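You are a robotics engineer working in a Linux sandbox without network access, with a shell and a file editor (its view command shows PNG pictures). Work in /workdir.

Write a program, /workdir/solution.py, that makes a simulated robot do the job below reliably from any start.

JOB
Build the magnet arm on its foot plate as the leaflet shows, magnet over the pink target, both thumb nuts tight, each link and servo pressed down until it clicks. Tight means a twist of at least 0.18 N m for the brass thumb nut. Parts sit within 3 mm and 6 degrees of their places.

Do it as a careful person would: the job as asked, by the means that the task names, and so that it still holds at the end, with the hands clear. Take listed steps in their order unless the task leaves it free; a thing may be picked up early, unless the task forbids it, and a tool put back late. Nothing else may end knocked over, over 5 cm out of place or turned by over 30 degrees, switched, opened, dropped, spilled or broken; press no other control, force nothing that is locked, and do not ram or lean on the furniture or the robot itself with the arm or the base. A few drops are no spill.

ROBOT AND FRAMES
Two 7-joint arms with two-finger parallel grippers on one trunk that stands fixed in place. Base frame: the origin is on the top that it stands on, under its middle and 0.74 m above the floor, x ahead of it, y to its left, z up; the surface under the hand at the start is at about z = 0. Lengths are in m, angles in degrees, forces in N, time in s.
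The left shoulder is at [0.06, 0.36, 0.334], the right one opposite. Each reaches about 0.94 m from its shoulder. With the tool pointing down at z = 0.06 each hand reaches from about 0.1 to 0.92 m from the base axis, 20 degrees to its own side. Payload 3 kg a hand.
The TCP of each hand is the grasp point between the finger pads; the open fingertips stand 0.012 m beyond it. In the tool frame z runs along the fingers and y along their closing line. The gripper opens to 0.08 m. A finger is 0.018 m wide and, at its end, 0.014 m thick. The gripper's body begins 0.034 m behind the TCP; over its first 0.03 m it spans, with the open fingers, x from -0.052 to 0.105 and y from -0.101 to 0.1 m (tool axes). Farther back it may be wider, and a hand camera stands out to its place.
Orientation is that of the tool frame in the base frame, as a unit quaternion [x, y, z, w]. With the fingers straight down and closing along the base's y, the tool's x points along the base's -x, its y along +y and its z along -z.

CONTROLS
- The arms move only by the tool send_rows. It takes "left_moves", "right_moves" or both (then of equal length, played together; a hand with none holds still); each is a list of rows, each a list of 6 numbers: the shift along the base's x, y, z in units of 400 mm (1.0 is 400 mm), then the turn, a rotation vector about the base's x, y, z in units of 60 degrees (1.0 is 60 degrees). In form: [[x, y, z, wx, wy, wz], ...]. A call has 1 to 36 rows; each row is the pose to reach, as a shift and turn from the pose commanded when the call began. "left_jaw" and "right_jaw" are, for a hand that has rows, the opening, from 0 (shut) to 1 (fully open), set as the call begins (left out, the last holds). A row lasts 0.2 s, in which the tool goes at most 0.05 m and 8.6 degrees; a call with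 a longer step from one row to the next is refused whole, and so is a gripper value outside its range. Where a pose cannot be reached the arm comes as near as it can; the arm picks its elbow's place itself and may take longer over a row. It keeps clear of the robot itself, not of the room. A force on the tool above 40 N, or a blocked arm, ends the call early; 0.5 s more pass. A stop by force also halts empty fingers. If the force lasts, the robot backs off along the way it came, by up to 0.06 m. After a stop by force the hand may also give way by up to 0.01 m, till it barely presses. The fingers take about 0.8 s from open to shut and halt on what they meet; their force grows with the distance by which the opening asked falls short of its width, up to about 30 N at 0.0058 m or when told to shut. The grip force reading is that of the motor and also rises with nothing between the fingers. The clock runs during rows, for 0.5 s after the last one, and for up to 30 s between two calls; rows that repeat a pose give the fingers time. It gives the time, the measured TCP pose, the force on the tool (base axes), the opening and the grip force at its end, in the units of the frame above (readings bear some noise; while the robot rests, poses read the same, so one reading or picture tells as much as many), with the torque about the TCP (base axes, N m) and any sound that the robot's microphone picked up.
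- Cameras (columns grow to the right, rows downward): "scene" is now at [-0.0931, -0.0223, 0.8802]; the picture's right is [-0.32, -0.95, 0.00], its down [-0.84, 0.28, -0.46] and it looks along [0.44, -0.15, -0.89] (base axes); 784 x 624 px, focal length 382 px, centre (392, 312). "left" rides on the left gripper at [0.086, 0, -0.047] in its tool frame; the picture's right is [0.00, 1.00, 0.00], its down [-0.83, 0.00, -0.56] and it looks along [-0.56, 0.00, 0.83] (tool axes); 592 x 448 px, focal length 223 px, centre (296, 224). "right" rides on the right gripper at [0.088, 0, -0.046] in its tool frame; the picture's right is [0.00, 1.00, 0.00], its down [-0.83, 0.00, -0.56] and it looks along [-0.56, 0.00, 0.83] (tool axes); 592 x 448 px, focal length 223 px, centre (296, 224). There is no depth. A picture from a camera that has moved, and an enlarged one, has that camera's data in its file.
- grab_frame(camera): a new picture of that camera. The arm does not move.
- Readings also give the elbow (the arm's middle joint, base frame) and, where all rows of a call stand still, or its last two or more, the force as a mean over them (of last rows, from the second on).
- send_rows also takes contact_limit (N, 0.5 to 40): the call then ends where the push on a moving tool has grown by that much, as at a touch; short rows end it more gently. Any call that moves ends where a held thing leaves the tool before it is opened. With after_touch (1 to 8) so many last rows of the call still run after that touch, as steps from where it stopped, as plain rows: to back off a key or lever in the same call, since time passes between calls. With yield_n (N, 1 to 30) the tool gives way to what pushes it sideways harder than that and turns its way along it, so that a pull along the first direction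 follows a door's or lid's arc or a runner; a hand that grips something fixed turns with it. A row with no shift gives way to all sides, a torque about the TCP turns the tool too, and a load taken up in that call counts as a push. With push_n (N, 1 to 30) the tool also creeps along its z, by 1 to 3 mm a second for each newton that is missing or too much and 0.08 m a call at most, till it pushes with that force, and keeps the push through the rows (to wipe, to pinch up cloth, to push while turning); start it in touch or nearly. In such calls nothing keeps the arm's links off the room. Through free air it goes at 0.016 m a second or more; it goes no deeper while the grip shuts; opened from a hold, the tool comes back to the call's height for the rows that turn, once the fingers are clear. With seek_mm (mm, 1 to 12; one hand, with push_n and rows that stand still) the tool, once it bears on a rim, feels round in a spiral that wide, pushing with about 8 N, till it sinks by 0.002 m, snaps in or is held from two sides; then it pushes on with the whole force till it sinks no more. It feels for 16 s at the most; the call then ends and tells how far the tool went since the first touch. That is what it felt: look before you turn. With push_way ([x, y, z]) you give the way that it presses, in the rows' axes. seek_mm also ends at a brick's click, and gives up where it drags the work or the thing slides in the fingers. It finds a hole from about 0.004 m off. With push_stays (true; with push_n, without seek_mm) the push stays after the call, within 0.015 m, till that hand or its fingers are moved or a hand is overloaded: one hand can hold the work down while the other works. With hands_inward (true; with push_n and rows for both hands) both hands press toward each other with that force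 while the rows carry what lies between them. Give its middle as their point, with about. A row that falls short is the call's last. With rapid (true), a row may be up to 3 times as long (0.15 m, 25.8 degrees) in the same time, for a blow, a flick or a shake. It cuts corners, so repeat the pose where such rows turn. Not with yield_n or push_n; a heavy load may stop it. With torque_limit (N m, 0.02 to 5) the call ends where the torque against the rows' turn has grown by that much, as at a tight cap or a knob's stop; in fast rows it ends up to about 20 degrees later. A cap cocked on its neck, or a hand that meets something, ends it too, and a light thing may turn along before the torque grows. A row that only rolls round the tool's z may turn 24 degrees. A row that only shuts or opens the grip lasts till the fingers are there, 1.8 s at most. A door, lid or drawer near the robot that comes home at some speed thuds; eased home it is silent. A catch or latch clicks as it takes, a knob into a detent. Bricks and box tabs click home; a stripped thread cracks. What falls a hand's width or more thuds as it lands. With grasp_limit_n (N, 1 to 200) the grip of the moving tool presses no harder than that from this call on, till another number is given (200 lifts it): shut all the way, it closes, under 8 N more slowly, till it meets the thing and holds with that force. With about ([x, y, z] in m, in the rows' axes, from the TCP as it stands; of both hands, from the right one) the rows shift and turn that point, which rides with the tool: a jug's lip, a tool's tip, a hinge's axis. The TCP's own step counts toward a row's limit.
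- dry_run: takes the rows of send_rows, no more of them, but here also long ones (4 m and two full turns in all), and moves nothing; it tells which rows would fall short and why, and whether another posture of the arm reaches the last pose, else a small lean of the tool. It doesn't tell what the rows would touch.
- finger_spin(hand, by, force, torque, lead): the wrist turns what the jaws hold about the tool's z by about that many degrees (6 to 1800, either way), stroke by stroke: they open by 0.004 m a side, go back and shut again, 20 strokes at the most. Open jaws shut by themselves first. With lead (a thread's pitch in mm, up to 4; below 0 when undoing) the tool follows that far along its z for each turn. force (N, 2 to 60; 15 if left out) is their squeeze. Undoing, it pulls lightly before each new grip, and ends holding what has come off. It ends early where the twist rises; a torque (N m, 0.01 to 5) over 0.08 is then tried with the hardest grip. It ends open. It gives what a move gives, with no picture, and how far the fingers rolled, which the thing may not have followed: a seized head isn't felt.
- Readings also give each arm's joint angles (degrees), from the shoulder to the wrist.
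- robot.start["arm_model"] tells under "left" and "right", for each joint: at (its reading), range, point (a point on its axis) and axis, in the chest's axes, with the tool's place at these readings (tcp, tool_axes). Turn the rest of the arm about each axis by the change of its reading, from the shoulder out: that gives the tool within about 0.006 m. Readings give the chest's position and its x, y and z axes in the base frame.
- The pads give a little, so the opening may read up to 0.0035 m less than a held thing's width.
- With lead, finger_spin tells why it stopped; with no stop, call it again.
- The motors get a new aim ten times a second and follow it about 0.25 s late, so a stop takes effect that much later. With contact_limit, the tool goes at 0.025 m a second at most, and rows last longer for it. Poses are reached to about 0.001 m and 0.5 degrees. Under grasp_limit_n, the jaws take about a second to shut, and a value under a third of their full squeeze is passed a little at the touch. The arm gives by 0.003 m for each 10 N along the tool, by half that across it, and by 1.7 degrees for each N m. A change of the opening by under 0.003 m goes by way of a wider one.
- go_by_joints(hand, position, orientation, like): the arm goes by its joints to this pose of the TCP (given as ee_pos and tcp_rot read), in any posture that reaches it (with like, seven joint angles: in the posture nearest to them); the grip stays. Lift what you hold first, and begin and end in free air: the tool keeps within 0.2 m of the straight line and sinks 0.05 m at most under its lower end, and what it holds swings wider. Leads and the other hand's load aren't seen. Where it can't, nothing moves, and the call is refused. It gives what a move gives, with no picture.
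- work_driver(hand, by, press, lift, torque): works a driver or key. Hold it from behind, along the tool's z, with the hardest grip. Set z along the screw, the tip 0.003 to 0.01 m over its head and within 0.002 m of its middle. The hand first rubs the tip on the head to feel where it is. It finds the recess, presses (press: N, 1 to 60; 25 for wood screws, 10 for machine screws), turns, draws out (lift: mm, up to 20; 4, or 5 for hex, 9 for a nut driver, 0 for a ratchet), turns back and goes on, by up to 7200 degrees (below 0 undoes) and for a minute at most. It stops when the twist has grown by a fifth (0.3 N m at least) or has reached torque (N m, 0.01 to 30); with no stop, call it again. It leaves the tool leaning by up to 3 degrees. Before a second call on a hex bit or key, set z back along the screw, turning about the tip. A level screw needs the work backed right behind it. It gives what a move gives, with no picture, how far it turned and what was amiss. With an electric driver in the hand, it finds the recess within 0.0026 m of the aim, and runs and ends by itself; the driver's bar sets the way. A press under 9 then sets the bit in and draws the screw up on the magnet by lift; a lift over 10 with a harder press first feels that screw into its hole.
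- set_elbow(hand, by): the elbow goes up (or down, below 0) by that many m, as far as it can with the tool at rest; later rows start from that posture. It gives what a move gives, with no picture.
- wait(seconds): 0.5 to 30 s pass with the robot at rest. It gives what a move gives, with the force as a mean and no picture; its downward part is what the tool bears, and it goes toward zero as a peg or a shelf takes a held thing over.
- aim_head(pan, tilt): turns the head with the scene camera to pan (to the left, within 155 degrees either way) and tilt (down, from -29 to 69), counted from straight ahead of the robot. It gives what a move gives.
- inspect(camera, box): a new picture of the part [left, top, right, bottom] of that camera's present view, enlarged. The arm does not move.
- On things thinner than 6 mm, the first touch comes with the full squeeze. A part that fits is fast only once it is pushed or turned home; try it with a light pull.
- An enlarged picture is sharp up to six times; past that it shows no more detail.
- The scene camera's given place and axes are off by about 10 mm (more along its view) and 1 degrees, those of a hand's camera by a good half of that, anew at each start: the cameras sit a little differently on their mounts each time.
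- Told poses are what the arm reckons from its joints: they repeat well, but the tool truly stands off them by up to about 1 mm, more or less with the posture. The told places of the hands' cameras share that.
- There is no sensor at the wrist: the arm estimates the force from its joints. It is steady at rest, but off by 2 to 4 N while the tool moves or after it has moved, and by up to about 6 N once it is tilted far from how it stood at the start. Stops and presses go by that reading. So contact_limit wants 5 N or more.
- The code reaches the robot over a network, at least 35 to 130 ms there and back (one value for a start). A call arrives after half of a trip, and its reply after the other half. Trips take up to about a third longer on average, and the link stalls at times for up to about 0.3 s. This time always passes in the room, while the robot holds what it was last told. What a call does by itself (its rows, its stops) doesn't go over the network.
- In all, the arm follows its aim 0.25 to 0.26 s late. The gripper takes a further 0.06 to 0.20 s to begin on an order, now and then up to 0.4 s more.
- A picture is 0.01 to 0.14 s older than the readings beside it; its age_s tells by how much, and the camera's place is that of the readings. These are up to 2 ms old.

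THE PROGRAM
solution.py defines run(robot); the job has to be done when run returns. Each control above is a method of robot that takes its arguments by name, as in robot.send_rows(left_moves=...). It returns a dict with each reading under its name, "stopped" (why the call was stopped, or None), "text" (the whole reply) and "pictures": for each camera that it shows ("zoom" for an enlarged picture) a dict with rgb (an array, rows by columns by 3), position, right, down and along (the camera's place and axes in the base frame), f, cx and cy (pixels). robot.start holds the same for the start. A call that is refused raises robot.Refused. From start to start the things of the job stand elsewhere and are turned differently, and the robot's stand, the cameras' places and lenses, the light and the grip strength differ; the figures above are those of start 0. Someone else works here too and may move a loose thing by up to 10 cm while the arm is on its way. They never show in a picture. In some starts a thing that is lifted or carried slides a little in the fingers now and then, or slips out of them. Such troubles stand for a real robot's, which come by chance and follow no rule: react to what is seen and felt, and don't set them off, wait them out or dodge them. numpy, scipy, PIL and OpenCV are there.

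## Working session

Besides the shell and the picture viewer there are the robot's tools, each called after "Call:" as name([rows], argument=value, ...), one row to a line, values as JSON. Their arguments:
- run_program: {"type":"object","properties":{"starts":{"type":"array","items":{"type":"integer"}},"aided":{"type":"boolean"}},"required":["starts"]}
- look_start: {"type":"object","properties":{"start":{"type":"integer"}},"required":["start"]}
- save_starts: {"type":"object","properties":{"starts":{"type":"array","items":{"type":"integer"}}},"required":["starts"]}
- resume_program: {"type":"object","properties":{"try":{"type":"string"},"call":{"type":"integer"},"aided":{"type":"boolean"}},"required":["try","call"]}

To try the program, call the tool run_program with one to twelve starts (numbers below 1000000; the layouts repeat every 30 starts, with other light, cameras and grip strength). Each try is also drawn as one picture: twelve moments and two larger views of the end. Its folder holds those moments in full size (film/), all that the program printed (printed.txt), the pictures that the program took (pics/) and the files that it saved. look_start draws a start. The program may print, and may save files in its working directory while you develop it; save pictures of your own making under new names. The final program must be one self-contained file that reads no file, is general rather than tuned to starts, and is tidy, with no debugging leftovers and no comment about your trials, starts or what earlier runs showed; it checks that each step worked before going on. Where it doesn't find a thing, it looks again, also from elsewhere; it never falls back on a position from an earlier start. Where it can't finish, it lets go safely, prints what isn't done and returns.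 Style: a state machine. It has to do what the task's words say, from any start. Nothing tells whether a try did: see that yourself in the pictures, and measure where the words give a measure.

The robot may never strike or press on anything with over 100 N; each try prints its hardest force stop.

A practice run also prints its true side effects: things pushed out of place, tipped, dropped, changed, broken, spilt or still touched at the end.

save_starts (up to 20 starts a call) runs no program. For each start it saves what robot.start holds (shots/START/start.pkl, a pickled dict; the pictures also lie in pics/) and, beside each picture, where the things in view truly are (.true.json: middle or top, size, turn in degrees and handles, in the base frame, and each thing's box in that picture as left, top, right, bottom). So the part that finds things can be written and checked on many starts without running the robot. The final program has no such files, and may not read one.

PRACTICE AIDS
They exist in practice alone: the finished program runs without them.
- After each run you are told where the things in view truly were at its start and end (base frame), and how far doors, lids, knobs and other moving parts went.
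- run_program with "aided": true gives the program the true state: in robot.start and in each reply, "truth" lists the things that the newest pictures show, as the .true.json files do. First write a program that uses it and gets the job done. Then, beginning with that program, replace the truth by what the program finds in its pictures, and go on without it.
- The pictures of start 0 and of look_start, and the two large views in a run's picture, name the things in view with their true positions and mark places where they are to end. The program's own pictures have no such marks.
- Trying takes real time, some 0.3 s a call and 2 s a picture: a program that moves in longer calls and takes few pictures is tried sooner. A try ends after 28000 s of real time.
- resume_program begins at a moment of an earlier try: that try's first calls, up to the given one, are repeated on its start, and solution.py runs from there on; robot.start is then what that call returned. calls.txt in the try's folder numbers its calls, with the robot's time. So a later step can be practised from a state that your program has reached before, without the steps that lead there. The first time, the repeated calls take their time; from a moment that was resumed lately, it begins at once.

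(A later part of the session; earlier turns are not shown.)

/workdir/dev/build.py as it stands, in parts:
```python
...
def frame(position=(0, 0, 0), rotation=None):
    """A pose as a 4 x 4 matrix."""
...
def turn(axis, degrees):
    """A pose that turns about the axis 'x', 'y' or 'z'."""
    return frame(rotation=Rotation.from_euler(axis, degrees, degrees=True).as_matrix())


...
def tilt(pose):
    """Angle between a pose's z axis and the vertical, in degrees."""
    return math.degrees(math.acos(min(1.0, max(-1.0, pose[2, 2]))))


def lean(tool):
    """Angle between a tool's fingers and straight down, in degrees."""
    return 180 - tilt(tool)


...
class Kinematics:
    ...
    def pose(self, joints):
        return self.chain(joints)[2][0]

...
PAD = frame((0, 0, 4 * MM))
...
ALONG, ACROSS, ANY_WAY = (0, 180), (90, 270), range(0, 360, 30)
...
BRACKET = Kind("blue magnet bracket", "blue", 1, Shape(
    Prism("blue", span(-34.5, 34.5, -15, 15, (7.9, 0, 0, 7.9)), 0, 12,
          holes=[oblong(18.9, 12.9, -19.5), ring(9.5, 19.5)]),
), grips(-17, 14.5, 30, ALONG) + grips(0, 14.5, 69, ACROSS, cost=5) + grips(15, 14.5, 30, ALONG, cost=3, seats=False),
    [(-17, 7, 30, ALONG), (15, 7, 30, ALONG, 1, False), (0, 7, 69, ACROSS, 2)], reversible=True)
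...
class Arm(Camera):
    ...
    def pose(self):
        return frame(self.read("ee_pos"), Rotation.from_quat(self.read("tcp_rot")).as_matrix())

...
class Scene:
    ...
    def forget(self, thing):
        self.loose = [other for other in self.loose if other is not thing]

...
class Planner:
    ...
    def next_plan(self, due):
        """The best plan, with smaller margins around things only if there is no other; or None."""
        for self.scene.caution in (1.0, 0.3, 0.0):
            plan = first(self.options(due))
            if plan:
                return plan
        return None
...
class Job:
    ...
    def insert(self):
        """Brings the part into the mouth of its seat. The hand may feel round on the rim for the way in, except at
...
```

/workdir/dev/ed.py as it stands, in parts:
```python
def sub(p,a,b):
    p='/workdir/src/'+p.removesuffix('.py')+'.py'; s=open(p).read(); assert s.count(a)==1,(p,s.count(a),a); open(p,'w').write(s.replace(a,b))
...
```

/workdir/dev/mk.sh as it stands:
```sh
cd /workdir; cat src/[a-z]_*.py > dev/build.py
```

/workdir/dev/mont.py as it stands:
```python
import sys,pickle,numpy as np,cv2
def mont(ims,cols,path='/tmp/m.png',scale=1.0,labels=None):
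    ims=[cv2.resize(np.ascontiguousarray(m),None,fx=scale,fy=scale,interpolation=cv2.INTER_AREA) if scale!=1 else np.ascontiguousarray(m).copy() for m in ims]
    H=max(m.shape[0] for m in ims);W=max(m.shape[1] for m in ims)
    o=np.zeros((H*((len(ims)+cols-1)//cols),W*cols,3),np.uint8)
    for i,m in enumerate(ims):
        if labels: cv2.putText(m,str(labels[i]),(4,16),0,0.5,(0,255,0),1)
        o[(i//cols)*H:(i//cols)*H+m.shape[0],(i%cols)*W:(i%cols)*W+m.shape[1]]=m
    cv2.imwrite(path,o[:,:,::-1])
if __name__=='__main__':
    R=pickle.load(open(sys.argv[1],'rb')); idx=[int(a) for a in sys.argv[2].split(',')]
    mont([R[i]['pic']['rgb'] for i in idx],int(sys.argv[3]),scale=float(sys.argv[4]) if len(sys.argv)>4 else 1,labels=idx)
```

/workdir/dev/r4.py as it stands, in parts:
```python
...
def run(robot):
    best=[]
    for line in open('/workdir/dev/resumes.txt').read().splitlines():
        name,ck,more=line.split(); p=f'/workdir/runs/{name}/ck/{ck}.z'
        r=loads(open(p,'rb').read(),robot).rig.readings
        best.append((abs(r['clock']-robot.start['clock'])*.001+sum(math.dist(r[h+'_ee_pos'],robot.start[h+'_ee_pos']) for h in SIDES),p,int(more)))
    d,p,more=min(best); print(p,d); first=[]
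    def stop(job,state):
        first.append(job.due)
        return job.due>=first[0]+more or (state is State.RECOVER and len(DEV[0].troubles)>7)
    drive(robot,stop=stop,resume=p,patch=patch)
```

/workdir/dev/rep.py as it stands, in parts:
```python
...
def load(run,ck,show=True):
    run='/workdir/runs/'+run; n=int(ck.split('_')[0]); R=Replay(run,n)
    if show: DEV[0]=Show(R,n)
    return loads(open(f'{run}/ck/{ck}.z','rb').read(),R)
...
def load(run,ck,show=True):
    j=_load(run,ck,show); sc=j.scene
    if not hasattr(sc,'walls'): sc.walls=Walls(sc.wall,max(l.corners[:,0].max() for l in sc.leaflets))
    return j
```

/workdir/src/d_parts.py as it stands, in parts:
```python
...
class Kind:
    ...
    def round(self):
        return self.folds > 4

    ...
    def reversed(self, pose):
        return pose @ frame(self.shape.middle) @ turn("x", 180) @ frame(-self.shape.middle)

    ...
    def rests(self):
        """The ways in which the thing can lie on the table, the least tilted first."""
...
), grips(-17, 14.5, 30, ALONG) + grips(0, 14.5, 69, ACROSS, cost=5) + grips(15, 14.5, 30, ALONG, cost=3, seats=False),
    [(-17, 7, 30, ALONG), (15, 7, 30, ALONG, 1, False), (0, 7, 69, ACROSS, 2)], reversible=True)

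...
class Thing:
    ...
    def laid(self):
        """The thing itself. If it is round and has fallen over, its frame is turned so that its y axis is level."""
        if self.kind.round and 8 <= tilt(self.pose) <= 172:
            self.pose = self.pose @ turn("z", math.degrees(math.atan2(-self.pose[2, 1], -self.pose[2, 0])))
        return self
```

```bash
cd /workdir; sed -n 331,640p src/l_job.py
```

```text
            if kind.round:
                spread = np.maximum(spread, 6 * np.abs(arm.load.pose[:3, 2]))
            spins = (0, 30) if kind is CORE and len(slides) > 1 else (0,)
            guesses = [raised(arm.pose @ PAD @ turn("y", angle) @ inverse(PAD) @ arm.load.pose, -down * MM) @ turn("z", spin)
                       for down, angle, spin in product(slides, swings, spins)]
            return best_fit(view, kind, guesses, reach, lambda pose: stiffness(
                pose, (slide, 1, slide), spread, arm.pose[:3, :3], kind.folds == 360), arm.blinkers())

        fit = fit_with([0], [0], 0.003, 1.5, 0.4)
        for enough, *search in (0.8, [0], [0], 0.004, 4, 4), (0.6, [0, 6, 12, 18], [0, -12, 12, -25, 25], 0.005, 5, 7):
            if fit.score < enough:
                slid = fit_with(*search)
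                fit = slid if slid.score > fit.score + 0.05 and slid.count > 0.6 * fit.count else fit
        DEV[0].found(arm, view, kind, fit, moved=untwist(inverse(arm.pose) @ fit.pose @ inverse(arm.load.pose)) * 1000)  #D
        if fit.score < 0.35:
            raise Trouble(f"the {kind.name} is not to be made out in the hand")
        arm.load.pose = inverse(arm.pose) @ fit.pose

    def measure_built(self, arm, view, thing, reach=0.003):
        """The fit of a part that should stand in its seat."""
        spin = {NUT: 8, CORE: 8}.get(thing.kind, 1.2)
        prior = partial(stiffness, shift=(2, 2, 1.5), tilt=(0.3, 0.3, spin), spinless=thing.kind is COIL)
        fit = best_fit(view, thing.kind, [thing.pose], reach, prior, self.finder.blockers(arm, thing))
        DEV[0].found(arm, view, thing.kind, fit, moved=untwist(inverse(thing.pose) @ fit.pose) * 1000)  #D
        return fit

    def measure_seat(self, view):
        """Measures the part that the held one goes onto, and moves the goal with it. On the upright of the arm
        the joints' play is used to keep the arm pointing along the plate."""
        arm, step = self.plan.arm, self.plan.step
        parent = self.scene.built[step.on]
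        fit = self.measure_built(arm, view, parent)
        if fit.score < 0.35:
            raise Trouble(f"the {parent.kind.name} is not to be made out")
        pose = level(fit.pose)
        if step.finish is Finish.CLICK and parent.kind is not YELLOW_LINK:
            pose = pose @ turn("z", np.clip((self.plate_headings[arm] - heading(pose) + 90) % 180 - 90, -0.5, 0.5))
        self.plan.goal = min(step.kind.alike(pose @ step.seat), key=lambda seat: gap(seat, self.plan.goal)[1])

    def tool_at_goal(self):
        return self.plan.goal @ inverse(self.plan.arm.load.pose)

    def align(self):
        """Carries the part over its goal and measures both in one picture."""
        arm, step = self.plan.arm, self.plan.step
        self.tries += 1
        self.scene.space(arm).travel(*self.sight_line())
        points = arm.held.corners
        if step:
            near = self.scene.built[step.on].corners
            points = np.r_[points, near[np.linalg.norm(near - self.mouth, axis=1) < 0.075]]
        view = arm.look(points, 0.01)
        self.measure_load(view)
        if not step:
            return State.SET_DOWN
        self.measure_seat(view)
        return State.INSERT

    def let_go(self, thing):
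        """Opens the hand and draws it off a thing: straight up if that is clear, else back along the fingers."""
        arm, opening = self.plan.arm, self.plan.grip.opening
        arm.load = None
        arm.jaws(opening)
        arm.glide(raised(arm.pose, 0.05) if thing.is_open_above(arm.pose, opening) else backed(arm.pose, 0.04), 0.08)

    def lower(self, height):
        """Lowers the held part until it is some way over its goal, ready to stop at a touch."""
        arm = self.plan.arm
        arm.glide(raised(self.tool_at_goal(), max(height, min(self.height(), height + 0.025))), 0.08)
        if arm.shift(arm.way_to(raised(self.tool_at_goal(), height)), 0.025, contact_limit=8):
            raise Trouble(f"the {arm.load.kind.name} met something on its way down")

    def set_down(self):
        plan, arm = self.plan, self.plan.arm
        self.lower(0.008)
        arm.shift(arm.way_to(raised(self.tool_at_goal(), -2 * MM)), 0.015, contact_limit=6)
        DEV[0].pose("set", arm, self.tool_at_goal())  #D
        if self.height() > 4 * MM:
            raise Trouble(f"the {arm.load.kind.name} met something over the table")
        plan.thing = Thing(arm.load.kind, plan.settled).laid()
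        self.let_go(plan.thing)
        self.scene.loose.append(plan.thing)
        self.locate(arm.look(plan.thing.corners, 0.012), 0.005)
        return State.CHOOSE

    def height(self):
        """How far the held part still stands over its goal."""
        return self.plan.arm.held.pose[2, 3] - self.plan.goal[2, 3]

    @property
    def fastening(self):
        return State.TIGHTEN if self.plan.step.finish is Finish.TIGHTEN else State.PRESS

    def is_in(self):
        """Whether the held part has passed the mouth of its seat."""
        step = self.plan.step
        return self.clicked() or self.height() < (step.depth - (8 if step.finish is Finish.WEIGHT else 2.5)) * MM

    def gently(self, speed):
        """A speed for going down into a seat. A leaning hand gives way less, so at the overhang's end it creeps."""
        return 0.004 if self.at_end and lean(self.plan.arm.pose) > 35 else speed

    def dip(self, aside, **feeling):
        """Lowers the held part from just over the mouth of its seat, pushes lightly if it bears on the rim,
        and tells whether it is in."""
        arm, step = self.plan.arm, self.plan.step
        over = frame(aside) @ raised(self.tool_at_goal(), (step.depth + 3) * MM)
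        arm.glide(over, 0.05)
        arm.trim(over, arm.load.pose[:3, 3])
        DEV[0].seat("over", self)  #D
        arm.shift(-(13 if step.finish is Finish.WEIGHT else 9) * MM * UP, self.gently(0.008), contact_limit=6)
        DEV[0].seat("mouth", self)  #D
        if not self.is_in() and step.finish is not Finish.WEIGHT:
            arm.stay(2 if feeling else 6, push_n=8, push_way=[0, 0, -1], **feeling)
            DEV[0].seat("seek", self)  #D
        return self.is_in()

    def insert(self):
        """Brings the part into the mouth of its seat. The hand may feel round on the rim for the way in, except at
        the end of the overhang: that would be dragged off, so the part is dipped at one place after another."""
        arm, step = self.plan.arm, self.plan.step
        arm.glide(raised(self.tool_at_goal(), self.plan.hover), 0.1)
        self.lower((step.depth + 8) * MM)
        self.measure_load(arm.look(arm.held.corners, 0.008))
        self.clicks_before = self.rig.clicks
        if not (any(map(self.dip, DIPS)) if self.at_end else self.dip(DIPS[0], seek_mm=3)):
            raise Trouble(f"the {step.kind.name} does not find its way in")
        return self.fastening

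    def clicked(self):
        return self.rig.clicks > self.clicks_before

    def press(self):
        """Presses the part home. Where no click is heard, a light pull tells whether it is fast all the same."""
        arm, step = self.plan.arm, self.plan.step
        if self.height() > MM and not self.clicked():
            beyond = MM - self.plan.short if step.finish is Finish.WEIGHT else 3 * MM
            arm.shift(-(self.height() + beyond) * UP, self.gently(0.02), contact_limit=6)
            DEV[0].seat("slide", self)  #D
        if step.finish is Finish.CLICK:
            for share in (0.4, 0.7, 1):
                if not self.clicked():
                    arm.stay(6, push_n=share * step.force, push_way=[0, 0, -1])
                    DEV[0].seat(f"push{share}", self)  #D
            home = self.height() < 2 * MM
            if not (self.clicked() or (home and arm.shift(6 * MM * UP, 0.005, contact_limit=5))):
                self.wrong_way_up = home and step.kind.reversible and step.kind in self.scene.fallen
                raise Trouble(f"the {step.kind.name} does not click")
        elif step.finish is Finish.PUSH:
            arm.stay(8, push_n=step.force, push_way=[0, 0, -1])
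            DEV[0].seat("push", self)  #D
            if self.height() > 3.5 * MM:
                raise Trouble(f"the {step.kind.name} does not go all the way in")
        elif self.height() > (step.depth - 35) * MM:
            raise Trouble(f"the {step.kind.name} does not slide in")
        return State.RELEASE

    def regrip_nut(self, centre):
        """Takes the nut afresh, with the fingers straight down and the wrist wound back."""
        arm, grip = self.plan.arm, self.plan.grip
        arm.jaws(grip.width + 5 * MM)
        if lean(arm.pose) > 1:
            arm.glide(tool_down(centre, heading(arm.pose)), 0.05)
        arm.roll(-max(10, arm.wrist_room()[1]))
        arm.glide(tool_down(centre, heading(arm.pose)), 0.05)
        arm.jaws(0)
        if abs(arm.width - grip.width) > 2.5 * MM:
            raise Trouble("the fingers have lost the nut")

    def knurl(self):
        """The fit of the nut on its stud, with the true turn of its knurl."""
        arm, nut = self.plan.arm, Thing(NUT, raised(self.plan.goal, MM))
        return self.measure_built(arm, arm.look(nut.corners, 0.008), nut)

    def nut_holds(self):
        """Whether the nut takes the twist that is asked for, and then stands still while the fingers slide on it.
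        The twist alone is read too roughly. A nut that follows the fingers shifts its knurl by half a tooth."""
        arm, tooth = self.plan.arm, 360 / NUT.folds
        if "torque" not in arm.roll(30, 2.5, torque_limit=TIGHT):
            return False
        before = self.knurl()
        arm.roll(1.5 * tooth, 10)
        after = self.knurl()
        turned = (after.spin - before.spin + tooth / 2) % tooth - tooth / 2
        DEV[0].log("   knurl", turned, before.score, after.score)  #D
        return min(before.score, after.score) > 0.5 and abs(turned) < 0.22 * tooth

    def tighten(self):
        """Screws the nut down with strokes of the wrist, as tight as the fingers can turn it."""
        arm, grip = self.plan.arm, self.plan.grip
        centre, seated = (arm.held.pose @ grip.pose)[:3, 3], (self.plan.goal @ grip.pose)[2, 3]
        arm.load, resists = None, False
        if lean(arm.pose) > 2 or math.dist(arm.pose[:2, 3], centre[:2]) > 1.5 * MM:
            self.regrip_nut(centre)
        for _ in range(24):
            if resists and self.nut_holds():
                arm.roll(max(10, arm.wrist_room()[0]), 12, torque_limit=4 * TIGHT)
                DEV[0].pose("tight", arm, arm.pose)  #D
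                return State.RELEASE
            room = arm.wrist_room()[0]
            resists = "torque" in arm.roll(max(10, room), sink=0.7 * MM, torque_limit=TIGHT)
            centre[2] = max(seated, centre[2] - PITCH * (room - arm.wrist_room()[0]) / 360)
            DEV[0].pose("stroke", arm, tool_down(centre, heading(arm.pose)), room - arm.wrist_room()[0], arm.joints)  #D
            self.regrip_nut(centre)
        raise Trouble("the nut does not get tight")

    def release(self):
        """Lets go and looks whether the part sits in its seat."""
        arm, step = self.plan.arm, self.plan.step
        thing = Thing(step.kind, self.plan.goal)
        if step.kind is CORE:
            thing.pose = frame(thing.pose[:3, 3]) @ turn("z", heading(arm.held.pose))
        self.let_go(thing)
        fit = self.measure_built(arm, arm.look(thing.corners, 0.01), thing)
        off = fit.pose[:3, 3] - thing.pose[:3, 3]
        if fit.score < 0.36 or abs(off[2]) > 3.5 * MM or math.hypot(*off[:2]) > (3.5 + 2.5 * self.at_end) * MM:
            raise Trouble(f"the {step.kind.name} does not sit in its seat")
        self.scene.built.append(Thing(step.kind, self.scene.seat(self.due)))
        return State.CHOOSE

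    # ---- trouble, and the end

    def way_back(self):
        """A plan that sets the held part down: where it was taken from if that was on the table, else in a clearing."""
        thing = self.plan.thing
        place = thing.pose
        if thing.in_block or thing.floor > 0.015:
            clearing = next(iter(self.planner.clearings(thing)), thing.middle)
            place = thing.kind.grounded(frame(clearing - thing.middle) @ place)
        settled = thing.kind.reversed(place) if self.wrong_way_up else place
        return replace(self.plan, goal=place, settled=settled, step=None, short=0.0)

    def back_out(self):
        """Lifts the held part off its goal to try again, or to set it down and take it anew if that is of no use."""
        plan, arm = self.plan, self.plan.arm
        if math.dist(arm.held.pose[:2, 3], plan.goal[:2, 3]) < 0.02 and self.height() < plan.hover - 0.005:
            held_fast = arm.shift((plan.hover - self.height()) * UP, 0.025, contact_limit=2 + 4 * min(self.tries, 4))
            if held_fast and plan.step and self.height() < plan.step.depth * MM:
                self.tries += 1
                return self.fastening
        if self.rig.loosened or self.wrong_way_up or (self.tries >= 3 and not plan.thing.in_block):
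            self.planner.dislike(plan)
            self.plan, self.tries = self.way_back(), 0
        return State.ALIGN

    def leave(self, plan, touched=True):
        """Drops a plan: opens its hand and takes it up, away from whatever lies under it."""
        arm, self.plan = plan.arm, None
        if touched:
            self.scene.fallen.add(plan.thing.kind)
            self.focus = arm.pose[:3, 3] * (1, 1, 0)
        if arm.parked:
            return
        arm.jaws(max(arm.width, plan.grip.opening))
        if plan.retreat is not None and lean(arm.pose) > 20:
            arm.shift(0.04 * plan.retreat, 0.025, contact_limit=10)
        arm.shift(0.03 * UP, 0.025, contact_limit=10)
        for pose in self.scene.space(arm).exits(arm.pose, arm.joints)[:3][-1][0][1:]:
            arm.glide(pose, 0.1)

    def recover(self):
        """Backs out of whatever went wrong and goes on from where things stand."""
        plan = self.plan
        if plan and plan.arm.load:
            return self.back_out()
        if plan:
            self.planner.dislike(plan, 0.25 if isinstance(self.trouble, Mishap) else 1)
            self.leave(plan, self.troubled_state is not State.APPROACH)
        if not self.scene.built:
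            return State.SURVEY
        return State.CALIBRATE if self.uncalibrated else State.SEARCH if self.due < len(STEPS) else State.INSPECT

    def inspect(self):
        """Takes the hands away and looks whether the arm still stands as it was built.
        If a joint was heard to come loose, the parts that are gone from its top are due again."""
        head, built = self.rig.head, self.scene.built
        self.park_both()
        view = head.look(np.concatenate([thing.corners for thing in built]), 0.01)

        def astray(thing):
            return self.measure_built(head, view, thing, 0.005).score < 0.33

        while self.rig.loosened and len(built) >= FIRST_FRAIL and astray(built[-1]):
            self.scene.fallen.add(built.pop().kind)
        self.rig.loosened = False
        if self.due < len(STEPS):
            return State.SEARCH
        names = [thing.kind.name for thing in built if thing.kind in (YELLOW_LINK, BRACKET) and astray(thing)]
        print("Not in place at the end: " + ", ".join(names) if names else "The magnet arm is built.")
        return State.DONE

    def give_up(self):
        """Tells what is not done, sets down what is held and takes the hands away."""
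        undone = [step.kind.name for step in STEPS[max(1, self.due):]] or ["taking the hands away"]
        print(f"Stopped because {self.trouble or 'no move helped'}. Not done: {', '.join(undone)}.")
        if self.plan and self.plan.arm.load:
            with suppress(Trouble):
                self.plan = self.way_back()
                self.align()
                self.set_down()
        if self.plan and self.plan.arm.load:
            with suppress(Trouble):
                self.plan.arm.shift(-self.plan.arm.held.floor * UP, 0.025, contact_limit=5)
                self.let_go(self.plan.arm.held)
        self.park_both()
        return State.DONE


def run(robot):
    Job(robot).run()
```

```bash
cd /workdir; cat dev/ed.py; cat dev/rep.py; cat > /tmp/e.py <<'EOF'
import sys; sys.path.insert(0,'/workdir/dev')
from ed import *
sub('d_parts','''    [(-17, 7, 30, ALONG), (15, 7, 30, ALONG, 1, False), (0, 7, 69, ACROSS, 2)], reversible=True)''',
'''    [(-17, 7, 30, ALONG), (15, 7, 30, ALONG, 1, False), (0, 7, 69, ACROSS, 2), (-26, 6, 30, ALONG, 2, False, 8),
     (20, 6, 30, ALONG, 3, False, 8), (0, 6, 69, ACROSS, 3, False, 8)], reversible=True)''')
EOF
python -B - < /tmp/e.py; sh dev/mk.sh; cd dev; cat > _a.py <<'EOF'
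from rep import *
print([ (round(tilt(r)), r[2,:3].round(1)) for r in BRACKET.rests])
def chain(j,th):
    for _ in range(5):
        t0=time.time(); p=j.planner.next_plan([th])
        if not p: print('  none'); break
        print('  ',p.arm.name,'seat' if p.step else 'tug' if p.grip.loose else 'move',round(tilt(th.pose)),round(tilt(p.goal)),round(tilt(p.settled)),p.settled[2,:3].round(1),'lean',round(lean(th.pose@p.grip.pose)),round(lean(p.goal@p.grip.pose)),'w',round(p.grip.width*1000),(p.grip.pose@PAD)[:3,3].round(3),round(p.cost),p.goal[:3,3].round(3),round(time.time()-t0,1))
        if p.step: break
        j.scene.forget(th); th=Thing(th.kind,p.settled).laid(); j.scene.loose.append(th)
j=load('036_start163','685_CHOOSE',False); th=[t for t in j.scene.loose if t.kind is BRACKET][0]; p0=th.pose.copy(); th.pose=BRACKET.reversed(th.pose); chain(j,th)
for r in BRACKET.rests[1:]:
    j=load('036_start163','685_CHOOSE',False); th=[t for t in j.scene.loose if t.kind is BRACKET][0]; th.pose=frame(p0[:3,3]*(1,1,0))@turn('z',70)@r; print('rest',r[2,:3].round(1)); chain(j,th)
EOF
export OMP_NUM_THREADS=1 OPENBLAS_NUM_THREADS=1; time python -B _a.py
```

```text
def sub(p,a,b):
    p='/workdir/src/'+p.removesuffix('.py')+'.py'; s=open(p).read(); assert s.count(a)==1,(p,s.count(a),a); open(p,'w').write(s.replace(a,b))
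def between(p,a,b,new):
    """replace from the start of a up to (not including) b"""
    p='/workdir/src/'+p.removesuffix('.py')+'.py'; s=open(p).read(); assert s.count(a)==1,(p,s.count(a),a); i=s.index(a); k=s.index(b,i) if b else len(s); open(p,'w').write(s[:i]+new+s[k:])
"""replay recorded replies offline: job,state=replay(run, 'ck name')"""
from dbg import *
import glob,json
from mont import mont
class Done(BaseException): pass
class Replay:
    class Refused(Exception): pass
    def __init__(s,run,n):
        s.run=run; s.rec={}; f=open(f'{run}/rec.pkl','rb')
        try:
            while True: r=pickle.load(f); s.rec[r[0]]=r
        except EOFError: pass
        files=sorted(glob.glob(f'{run}/pics/*.png'),key=lambda p:int(os.path.basename(p).split('_')[0])); s.files={}; want=[(k,c) for k,r in sorted(s.rec.items()) if k>min(s.rec) and r[3] for c in r[3]['pictures']]
        s.files=dict(zip(want[::-1],files[::-1]))
        s.n=n; s.start=s.reply(min(s.rec))
    def reply(s,n):
        r=s.rec[n][3]
        if r is None: raise s.Refused('recorded')
        r=dict(r); r['pictures']={k:dict(v) for k,v in r['pictures'].items()}
        for k,v in r['pictures'].items():
            g=s.files.get((n,k)) or f'{s.run}/pics/000_{k}.png'
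            v['rgb']=cv2.imread(g)[:,:,::-1].copy() if os.path.exists(g) else None
        return r
    def __getattr__(s,control):
        def f(**k):
            s.n+=1
            if s.n not in s.rec or s.rec[s.n][1]!=control: raise Done(f'{s.n} wanted {control} {k}')
            return s.reply(s.n)
        return f
class Show(Log):
    def __init__(s,robot,n):
        s.f=sys.stdout; s.n=n; s.truth=[]; s.r={'clock':0}; s.short=[]; s.troubles=[]; s.k=0; s.fits=[]
    def save(s,*a): pass
    def state(s,job,state): s.log('==',state.name)
    def found(s,camera,view,kind,fit,**k):
        s.fits.append((view,kind,fit)); os.makedirs('/tmp/w/ov',exist_ok=True); d=os.getcwd(); os.chdir('/tmp/w'); Log.found(s,camera,view,kind,fit,**k); os.chdir(d)
def load(run,ck,show=True):
    run='/workdir/runs/'+run; n=int(ck.split('_')[0]); R=Replay(run,n)
    if show: DEV[0]=Show(R,n)
    return loads(open(f'{run}/ck/{ck}.z','rb').read(),R)
_load=load
def load(run,ck,show=True):
    j=_load(run,ck,show); sc=j.scene
    if not hasattr(sc,'walls'): sc.walls=Walls(sc.wall,max(l.corners[:,0].max() for l in sc.leaflets))
    return j
[(0, array([0., 0., 1.])), (90, array([-0., -1.,  0.])), (90, array([-0.,  1.,  0.])), (90, array([-1.,  0.,  0.])), (90, array([ 1., -0.,  0.])), (180, array([-0.,  0., -1.]))]
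   left move 180 100 90 [-0.  1.  0.] lean 30 50 w 69 [-0. -0. -0.] 28 [ 0.18 -0.11  0.02] 7.4
   left move 90 30 0 [0. 0. 1.] lean 15 45 w 69 [0.   0.   0.01] 23 [ 0.18 -0.05  0.01] 5.2
   left seat 0 0 0 [0. 0. 1.] lean 0 0 w 30 [-0.02  0.    0.01] 3 [ 0.35 -0.04  0.23] 1.6
rest [-0. -1.  0.]
   right move 90 30 0 [0. 0. 1.] lean 30 30 w 69 [-0.   -0.    0.01] 26 [ 0.34 -0.21  0.01] 8.7
   left seat 0 0 0 [0. 0. 1.] lean 0 0 w 30 [-0.02  0.    0.01] 7 [ 0.35 -0.04  0.23] 1.7
rest [-0.  1.  0.]
   right move 90 30 0 [0. 0. 1.] lean 30 30 w 69 [0.   0.   0.01] 26 [ 0.34 -0.21  0.01] 8.7
   left seat 0 0 0 [0. 0. 1.] lean 15 15 w 30 [-0.02  0.    0.01] 7 [ 0.35 -0.04  0.23] 1.7
rest [-1.  0.  0.]
   right move 90 45 0 [0. 0. 1.] lean 15 30 w 30 [-0.02  0.    0.01] 19 [ 0.33 -0.22  0.02] 5.5
   right seat 0 0 0 [0. 0. 1.] lean 15 15 w 30 [-0.02 -0.    0.01] 9 [ 0.35 -0.04  0.23] 1.5
rest [ 1. -0.  0.]
   right move 90 30 0 [0. 0. 1.] lean 30 30 w 30 [0.01 0.   0.01] 19 [ 0.34 -0.21  0.02] 5.2
   left seat 0 0 0 [0. 0. 1.] lean 0 0 w 30 [-0.02  0.    0.01] 5 [ 0.35 -0.04  0.23] 1.6
rest [-0.  0. -1.]
   right move 180 100 90 [-0.  1.  0.] lean 30 50 w 69 [-0. -0. -0.] 44 [ 0.34 -0.21  0.02] 5.7
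   left move 90 30 0 [0. 0. 1.] lean 15 45 w 69 [0.   0.   0.01] 25 [ 0.18 -0.05  0.01] 4.6
   left seat 0 0 0 [0. 0. 1.] lean 0 0 w 30 [-0.02  0.    0.01] 3 [ 0.35 -0.04  0.23] 1.2
real	2m25.454s
user	2m24.613s
sys	0m0.264s
```

```bash
cd /workdir; cat dev/r3.py; cat dev/mk2.sh; cat dev/dbg.py; cat dev/final.py; cat dev/lg.sh
```

```text
def run(robot):
    inject(robot,{0:.15,10:.3,11:.5})
    drive(robot,stop=lambda job,state: (state is State.RECOVER and job.effort[job.due]>11) or DEV[0].r['clock']>1450)
cd /workdir; cat src/[a-z]_*.py > dev/build.py
(echo "import sys,os; sys.dont_write_bytecode=True; sys.path.insert(0,'/workdir/dev'); os.environ['OMP_NUM_THREADS']=os.environ['OPENBLAS_NUM_THREADS']='1'"; echo "from dbg import *"; cat $1) > solution.py
from build import *
import build, pickle, time, traceback, os, zlib, io, resource
np.set_printoptions(precision=2,suppress=True,linewidth=220)
NAMED={}
for k,v in vars(build).items():
    if isinstance(v,Kind):
        NAMED[k]=v; NAMED[k+'.shape']=v.shape
        for i,g in enumerate(v.grips): NAMED[f'{k}.{i}']=g
        for i,g in enumerate(v.pinches): NAMED[f'{k}.p{i}']=g
for i,s in enumerate(STEPS): NAMED[f'step{i}']=s
IDS={id(v):k for k,v in NAMED.items()}
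def dumps(job):
    class P(pickle.Pickler):
        def persistent_id(s,o):
            if o is job.rig.robot: return 'robot'
            if isinstance(o,np.ndarray) and o.ndim==3 and o.shape[0]>200 and o.shape[2]==3: return 'none'
            return IDS.get(id(o))
    b=io.BytesIO(); P(b).dump(job); return zlib.compress(b.getvalue(),1)
def loads(data,robot):
    class U(pickle.Unpickler):
        def persistent_load(s,k): return robot if k=='robot' else None if k=='none' else NAMED[k]
    return U(io.BytesIO(zlib.decompress(data))).load()
def overlay(view,items,im=None,col=(0,255,0)):
    im=view.rgb.copy() if im is None else im
    for shape,pose in items:
        _,p=shape.seen_from(carry(inverse(pose),view.eye),2)
        u=np.round(view.pixels(carry(pose,p))).astype(int); u=u[view.shows(u,1)]
        im[u[:,1],u[:,0]]=col; im[u[:,1],u[:,0]+1]=col
    return im
def fmt(x):
    if isinstance(x,(float,np.floating)): return f'{x:.3g}'
    if isinstance(x,np.ndarray): return np.array2string(x,precision=3 if np.abs(x).max(initial=0)<1 else 1,separator=',').replace(' ','')
    if isinstance(x,(list,tuple)): return '['+','.join(map(fmt,x))+']'
    return str(x)
class Log(Debug):
    def __init__(s,robot,n=0,stop=None):
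        s.f=open('log.txt','w'); s.n=n; s.truth=robot.start.get('truth') or []; s.r=robot.start; s.stop=stop; s.job=None; s.k=0; s.short=[]; s.troubles=[]; s.cpu=time.process_time()
        os.makedirs('ck',exist_ok=True); os.makedirs('ov',exist_ok=True); s.rec=open('rec.pkl','wb'); s.save(0,'start',{},robot.start)
    def save(s,n,control,args,reply):
        if reply: reply=dict(reply,pictures={k:{a:b for a,b in v.items() if a!='rgb'} for k,v in (reply.get('pictures') or {}).items()})
        pickle.dump((n,control,args,reply),s.rec); s.rec.flush()
    def log(s,*a):
        print(f"{s.n} {s.r['clock']:.0f}s",*map(fmt,a),file=s.f,flush=True)
        if a[0]=='TROUBLE': s.short.append(f'[{s.n} {a[1]}]'); s.troubles.append(a[1])
    def call(s,control,args,reply):
        s.n+=1; s.save(s.n,control,args,reply)
        if reply is None: return s.log('  refused',control)
        if 'clock' in reply: s.r=reply
        if reply.get('truth') and reply.get('pictures'): s.truth=reply['truth']
        notes=[l for l in reply['text'].splitlines() if l.startswith('heard') or control in('finger_spin',) and ('roll' in l or 'turn' in l)]
        if reply.get('stopped') or notes: s.log('  ',control,{k:v for k,v in args.items() if 'moves' not in k and k not in('position','like','orientation')},reply.get('stopped'),*notes)
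    def true(s,name,centre):
        T=s.truth['things'] if isinstance(s.truth,dict) else s.truth
        T=[t for t in T if t['name']==name]
        return min(T,key=lambda t:math.dist(t['centre'],centre)) if T else None
    def found(s,camera,view,kind,fit,**k):
        real={CORE_IN_BLOCK:BLOCK}.get(kind,kind); c=carry(fit.pose,real.shape.middle); t=s.true('drilled wood block' if real is BLOCK else kind.name,c); e=''
        if t:
            w=360/min(kind.folds,12); e=f"err {fmt((c-t['centre'])*1000)} yaw {(heading(fit.pose)-t['yaw']+w/2)%w-w/2:.1f}"+(f" truetilt {t['tilt']}" if t['tilt'] else '')
        s.k+=1; name=f"{s.n:04d}_{s.k%10}_{kind.name.split()[0]}"
        s.log(' fit',camera.name,kind.name,f'score {fit.score:.2f} n{fit.count} px/mm {view.scale(c)/1000:.1f} at',c,f'{heading(fit.pose):.1f} tilt {math.degrees(math.acos(np.clip(fit.pose[2,2],-1,1))):.1f}',e,*[f'{a} {fmt(b)}' for a,b in k.items()])
        if 'neighbour' not in k or fit.score<.45: cv2.imwrite(f'ov/{name}.jpg',overlay(view,[(kind.shape,fit.pose)])[:,:,::-1],[1,92])
    def state(s,job,state):
        s.job=job; now=time.process_time(); s.log('==',state.name,f'(cpu {now-s.cpu:.1f})' if now-s.cpu>1.5 else '')
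        open(f'ck/{s.n}_{state.name}.z','wb').write(dumps(job)); s.cpu=time.process_time()
        if s.stop and s.stop(job,state): raise SystemExit
    def plan(s,p):
        g=p.grip; t=f"{'' if p.step else 'MOVE '}{p.thing.kind.name} {p.arm.name} grip {IDS.get(id(g),'x.LOOSE').split('.')[1]} lean {math.degrees(math.asin(np.clip((p.thing.pose@g.pose)[2,0],-1,1))):.0f}>{math.degrees(math.asin(np.clip((p.goal@g.pose)[2,0],-1,1))):.0f} tilt {tilt(p.thing.pose):.0f}>{tilt(p.goal):.0f}>{tilt(p.settled):.0f} cost {p.cost:.1f} short {p.short} caution {s.job.scene.caution}"
        s.log('PLAN',t,'from',p.thing.pose[:2,3],'to',p.goal[:3,3]); s.short.append(('' if p.step else 'TUG-' if g.loose else 'MOVE-')+p.thing.kind.name.split()[0])
    def error(s,e):
        if not isinstance(e,Trouble): traceback.print_exc(file=s.f); s.short.append('[!!EXCEPTION]')
    def force(s,arm):
        return 'F '+fmt(arm.read('ft_force'))+' T '+fmt(arm.read('wrist_torque'))+f' w {arm.width*1000:.1f}'
    def pose(s,tag,arm,pose,*a):
        s.log('  ',tag,'off',(arm.pose[:3,3]-pose[:3,3])*1000,f'{gap(arm.pose,pose)[1]:.1f}deg',s.force(arm),*a)
    def seat(s,tag,job):
        arm,g=job.plan.arm,job.plan.goal; h=arm.held.pose; six=untwist(inverse(g)@h)
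        s.log('  ',tag,'off',(h[:3,3]-g[:3,3])*1000,'rot',np.degrees(six[3:]),s.force(arm))
def drive(robot,stop=None,resume=None,patch=None):
    n=int(os.path.basename(resume).split('_')[0]) if resume else 0
    L=DEV[0]=Log(robot,n,stop)
    try:
        if resume:
            job=loads(open(resume,'rb').read(),robot); job.rig.readings=robot.start if 'clock' in robot.start else job.rig.readings
            if patch: patch(job)
            job.run(State[os.path.basename(resume).split('_',1)[1][:-2]])
        else: Job(robot).run()
    except SystemExit: pass
    except Exception: traceback.print_exc(limit=-3,file=sys.stdout); traceback.print_exc(file=L.f)
    print(' '.join(L.short)[-900:],f"| built {len(L.job.scene.built)-1} t {L.r['clock']:.0f} calls {L.n} cpu {time.process_time():.0f} mem {resource.getrusage(0).ru_maxrss//1000}")
import sys
def inject(robot,odds,phases=('lift','climb','climb','swing','swing','swing','hover'),seed=None):
    """practice only: let go of a carried part on purpose, once for each chosen step"""
    r=np.random.default_rng(int(robot.start['pictures']['scene']['rgb'][::9,::9].sum()) if seed is None else seed)
    todo={n:r.choice(phases) for n in range(1,12) if r.uniform()<odds.get(n,odds.get(0,0))}
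    swing,travel=Arm.swing,Space.travel
    def phase(arm):
        j=DEV[0].job
        return todo.get(j.due) if arm.load and j.plan and j.plan.step else None
    def drop(arm,ph):
        del todo[DEV[0].job.due]; DEV[0].log('DROP',ph,arm.load.kind.name,arm.held.middle); DEV[0].short.append('<'+ph+'>')
        arm.rig.call('send_rows',**arm.moves(np.zeros((2,6))),**{arm.name+'_jaw':min(1,(arm.width+.012)/.08)}); arm.jaws(0)
    def sw(arm,joints,pose):
        ph=phase(arm)
        if ph=='climb': drop(arm,ph)
        if ph=='swing':
            j=arm.joints+r.uniform(.25,.9)*(joints-arm.joints); swing(arm,j,arm.kinematics.pose(j)); drop(arm,ph)
        swing(arm,joints,pose)
    def tr(space,goal,joints):
        travel(space,goal,joints)
        if phase(space.arm): drop(space.arm,'hover')
    grasp=Job.grasp
    def gr(j):
        st=grasp(j)
        if st is State.ALIGN and phase(j.plan.arm)=='lift': drop(j.plan.arm,'lift')
        return st
    Arm.swing,Space.travel,Job.grasp=sw,tr,gr
import glob,re,sys
doc=open('/workdir/src/0_doc.txt').read()
parts=[]
for p in sorted(glob.glob('/workdir/src/[a-z]_*.py')):
    s=''.join(l for l in open(p) if not l.rstrip().endswith('#D'))
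    parts.append(s.strip('\n'))
s=doc.strip('\n')+'\n'+'\n\n\n'.join(parts)+'\n'
s=s.replace(', normal, len(trust))',', normal)')
assert 'DEV' not in s and 'Debug' not in s
out=sys.argv[1] if len(sys.argv)>1 else '/workdir/solution.py'
open(out,'w').write(s); compile(s,out,'exec')
L=s.splitlines(); print(len(L),'lines;',sum(len(l)>120 for l in L),'long')
# lg.sh run from to
awk -v a=${2:-0} -v b=${3:-99999} '$1>=a && $1<=b' /workdir/runs/$1/log.txt | grep -v "neighbour\| top \|reconcile\|== \(GRASP\|ALIGN\|INSERT\|PRESS\|RELEASE\|CHOOSE\|APPROACH\|RECOVER\|TIGHTEN\)\| sight " | sed -e 's/; the commanded pose now lies.*got//' -e 's/the force on the tool changed by as much as was asked/TOUCH/' -e 's/ at \[[^]]*\] [-0-9.]* / /' -e 's/stopped in row/row/' -e 's/ px.mm / x/' -e 's/ score / /' -e 's/   */ /g' -e 's/brass thumb //' -e 's/ magnet / /' -e "s/'//g" | cut -c1-${4:-210}
```

```bash
cd /workdir; grep -n '.\{121,\}' src/[a-z]_*.py | grep -v '#D$' | cut -c1-200; cat src/0_doc.txt
```

```text
src/d_parts.py:57:    return [Grip(tool_down((x * MM, 0, z * MM), yaw) @ turn("y", angle) @ frame(-PAD[:3, 3] - (aside * MM, 0, back * MM)),
src/d_parts.py:161:                tipped = [twist(np.r_[0, 0, 0, math.radians(share * tip) * (rest @ grip.pose)[:3, 1]]) for share in (1, 1.4, 1.7)]
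src/d_parts.py:173:        for rotation in sorted(Rotation.create_group("O").as_matrix(), key=lambda matrix: -matrix.trace() - matrix[2, 2]):
src/d_parts.py:203:           grips(0, 17.5, 26, ANY_WAY, angles=[0]) + grips(0, 17.5, 26, ANY_WAY, seats=False, angles=[-40, -20, 20, 40]),
src/d_parts.py:215:                      [(0, 36, 36, ACROSS, 0, True, 10), (0, 16, 36, ACROSS, 2, False, 10), (0, 38, 36.8, ALONG, 2), (0, 14, 28, ALONG, 2, False, 10)])
src/g_rig.py:40:        return np.concatenate([MAST, self.feet] + [arm_links(arm.kinematics, arm.joints, arm.width) for arm in self.arms])
src/h_space.py:86:                carry(inverse(place), balls[:, :3]), balls[:, 3] - self.slack[near], np.array([[shape.low, shape.high]])))
src/h_space.py:178:            for_hand = np.minimum(for_hand, min(0.003, self.hand_room(poses[k], self.arm.width, self.arm.load) - MM) + gain)
src/h_space.py:190:            if all(self.stroke_room(*stroke, opening, load) > self.least + MM for stroke in pairwise([start] + corners)):
src/h_space.py:257:            target = random.dirichlet((1, 1, 1)) @ (self.arm.joints, joints, PARKED) + random.normal(0, 10 + count / 10, 7)
src/h_space.py:271:            hops = np.linspace(arm.joints, joints, 1 + math.ceil(max(np.abs(joints - arm.joints)[:6].max(), 1) / 45))[1:]
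src/i_finding.py:86:            sums = cv2.GaussianBlur(sums, (0, 0), 3.5) + 0.05 * cv2.GaussianBlur(sums, (0, 0), 12) + 1e-4 * sums.mean((0, 1))
src/j_scene.py:188:        return [raised(rest, floor) for floor in self.scene.floors(ground.view.eye, patch.mean(0)) for rest in kind.rests]
src/j_scene.py:209:            if fit.score - spill > 0.47 and fit.count > 70 and (kind is PLATE or plain or paint > max(least, top - 0.3)):
src/k_planner.py:65:                    cost = costs[grip] + access.cost + self.setbacks[space.arm, grip] + self.setbacks[space.arm, thing.kind]
src/k_planner.py:111:        shorts = [short for short in (0, 8, 16, 32) if not short or (not thing.upright and short < STEPS[number].depth - 30)]
src/k_planner.py:200:        tipped = thing.kind.grounded(frame(thing.middle) @ twist(np.r_[0, 0, 0, tip]) @ frame(-thing.middle) @ thing.pose)
src/l_job.py:298:        return (lens.shows(lens.pixels(points), 10) & ~hidden_by(blockers, points, lens.eye)).sum() / max(1, len(points))
src/l_job.py:314:            if x == y == 0 or (arrived[0] and cost < 1 and space.stroke_room(above, look, arm.width, arm.load) > 8 * MM):
src/l_job.py:334:            guesses = [raised(arm.pose @ PAD @ turn("y", angle) @ inverse(PAD) @ arm.load.pose, -down * MM) @ turn("z", spin)
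"""Builds the magnet arm on its foot plate.

A state machine (Job) surveys the table, calibrates the cameras on the foot plate and then takes the parts
one by one, in the leaflet's order: it plans a hand and a grip, measures the part and its seat by fitting
edge models to close-up pictures, inserts it, presses or tightens it and looks whether it sits.
Whatever goes wrong leads to RECOVER, which backs out, looks again and plans anew.
"""
```

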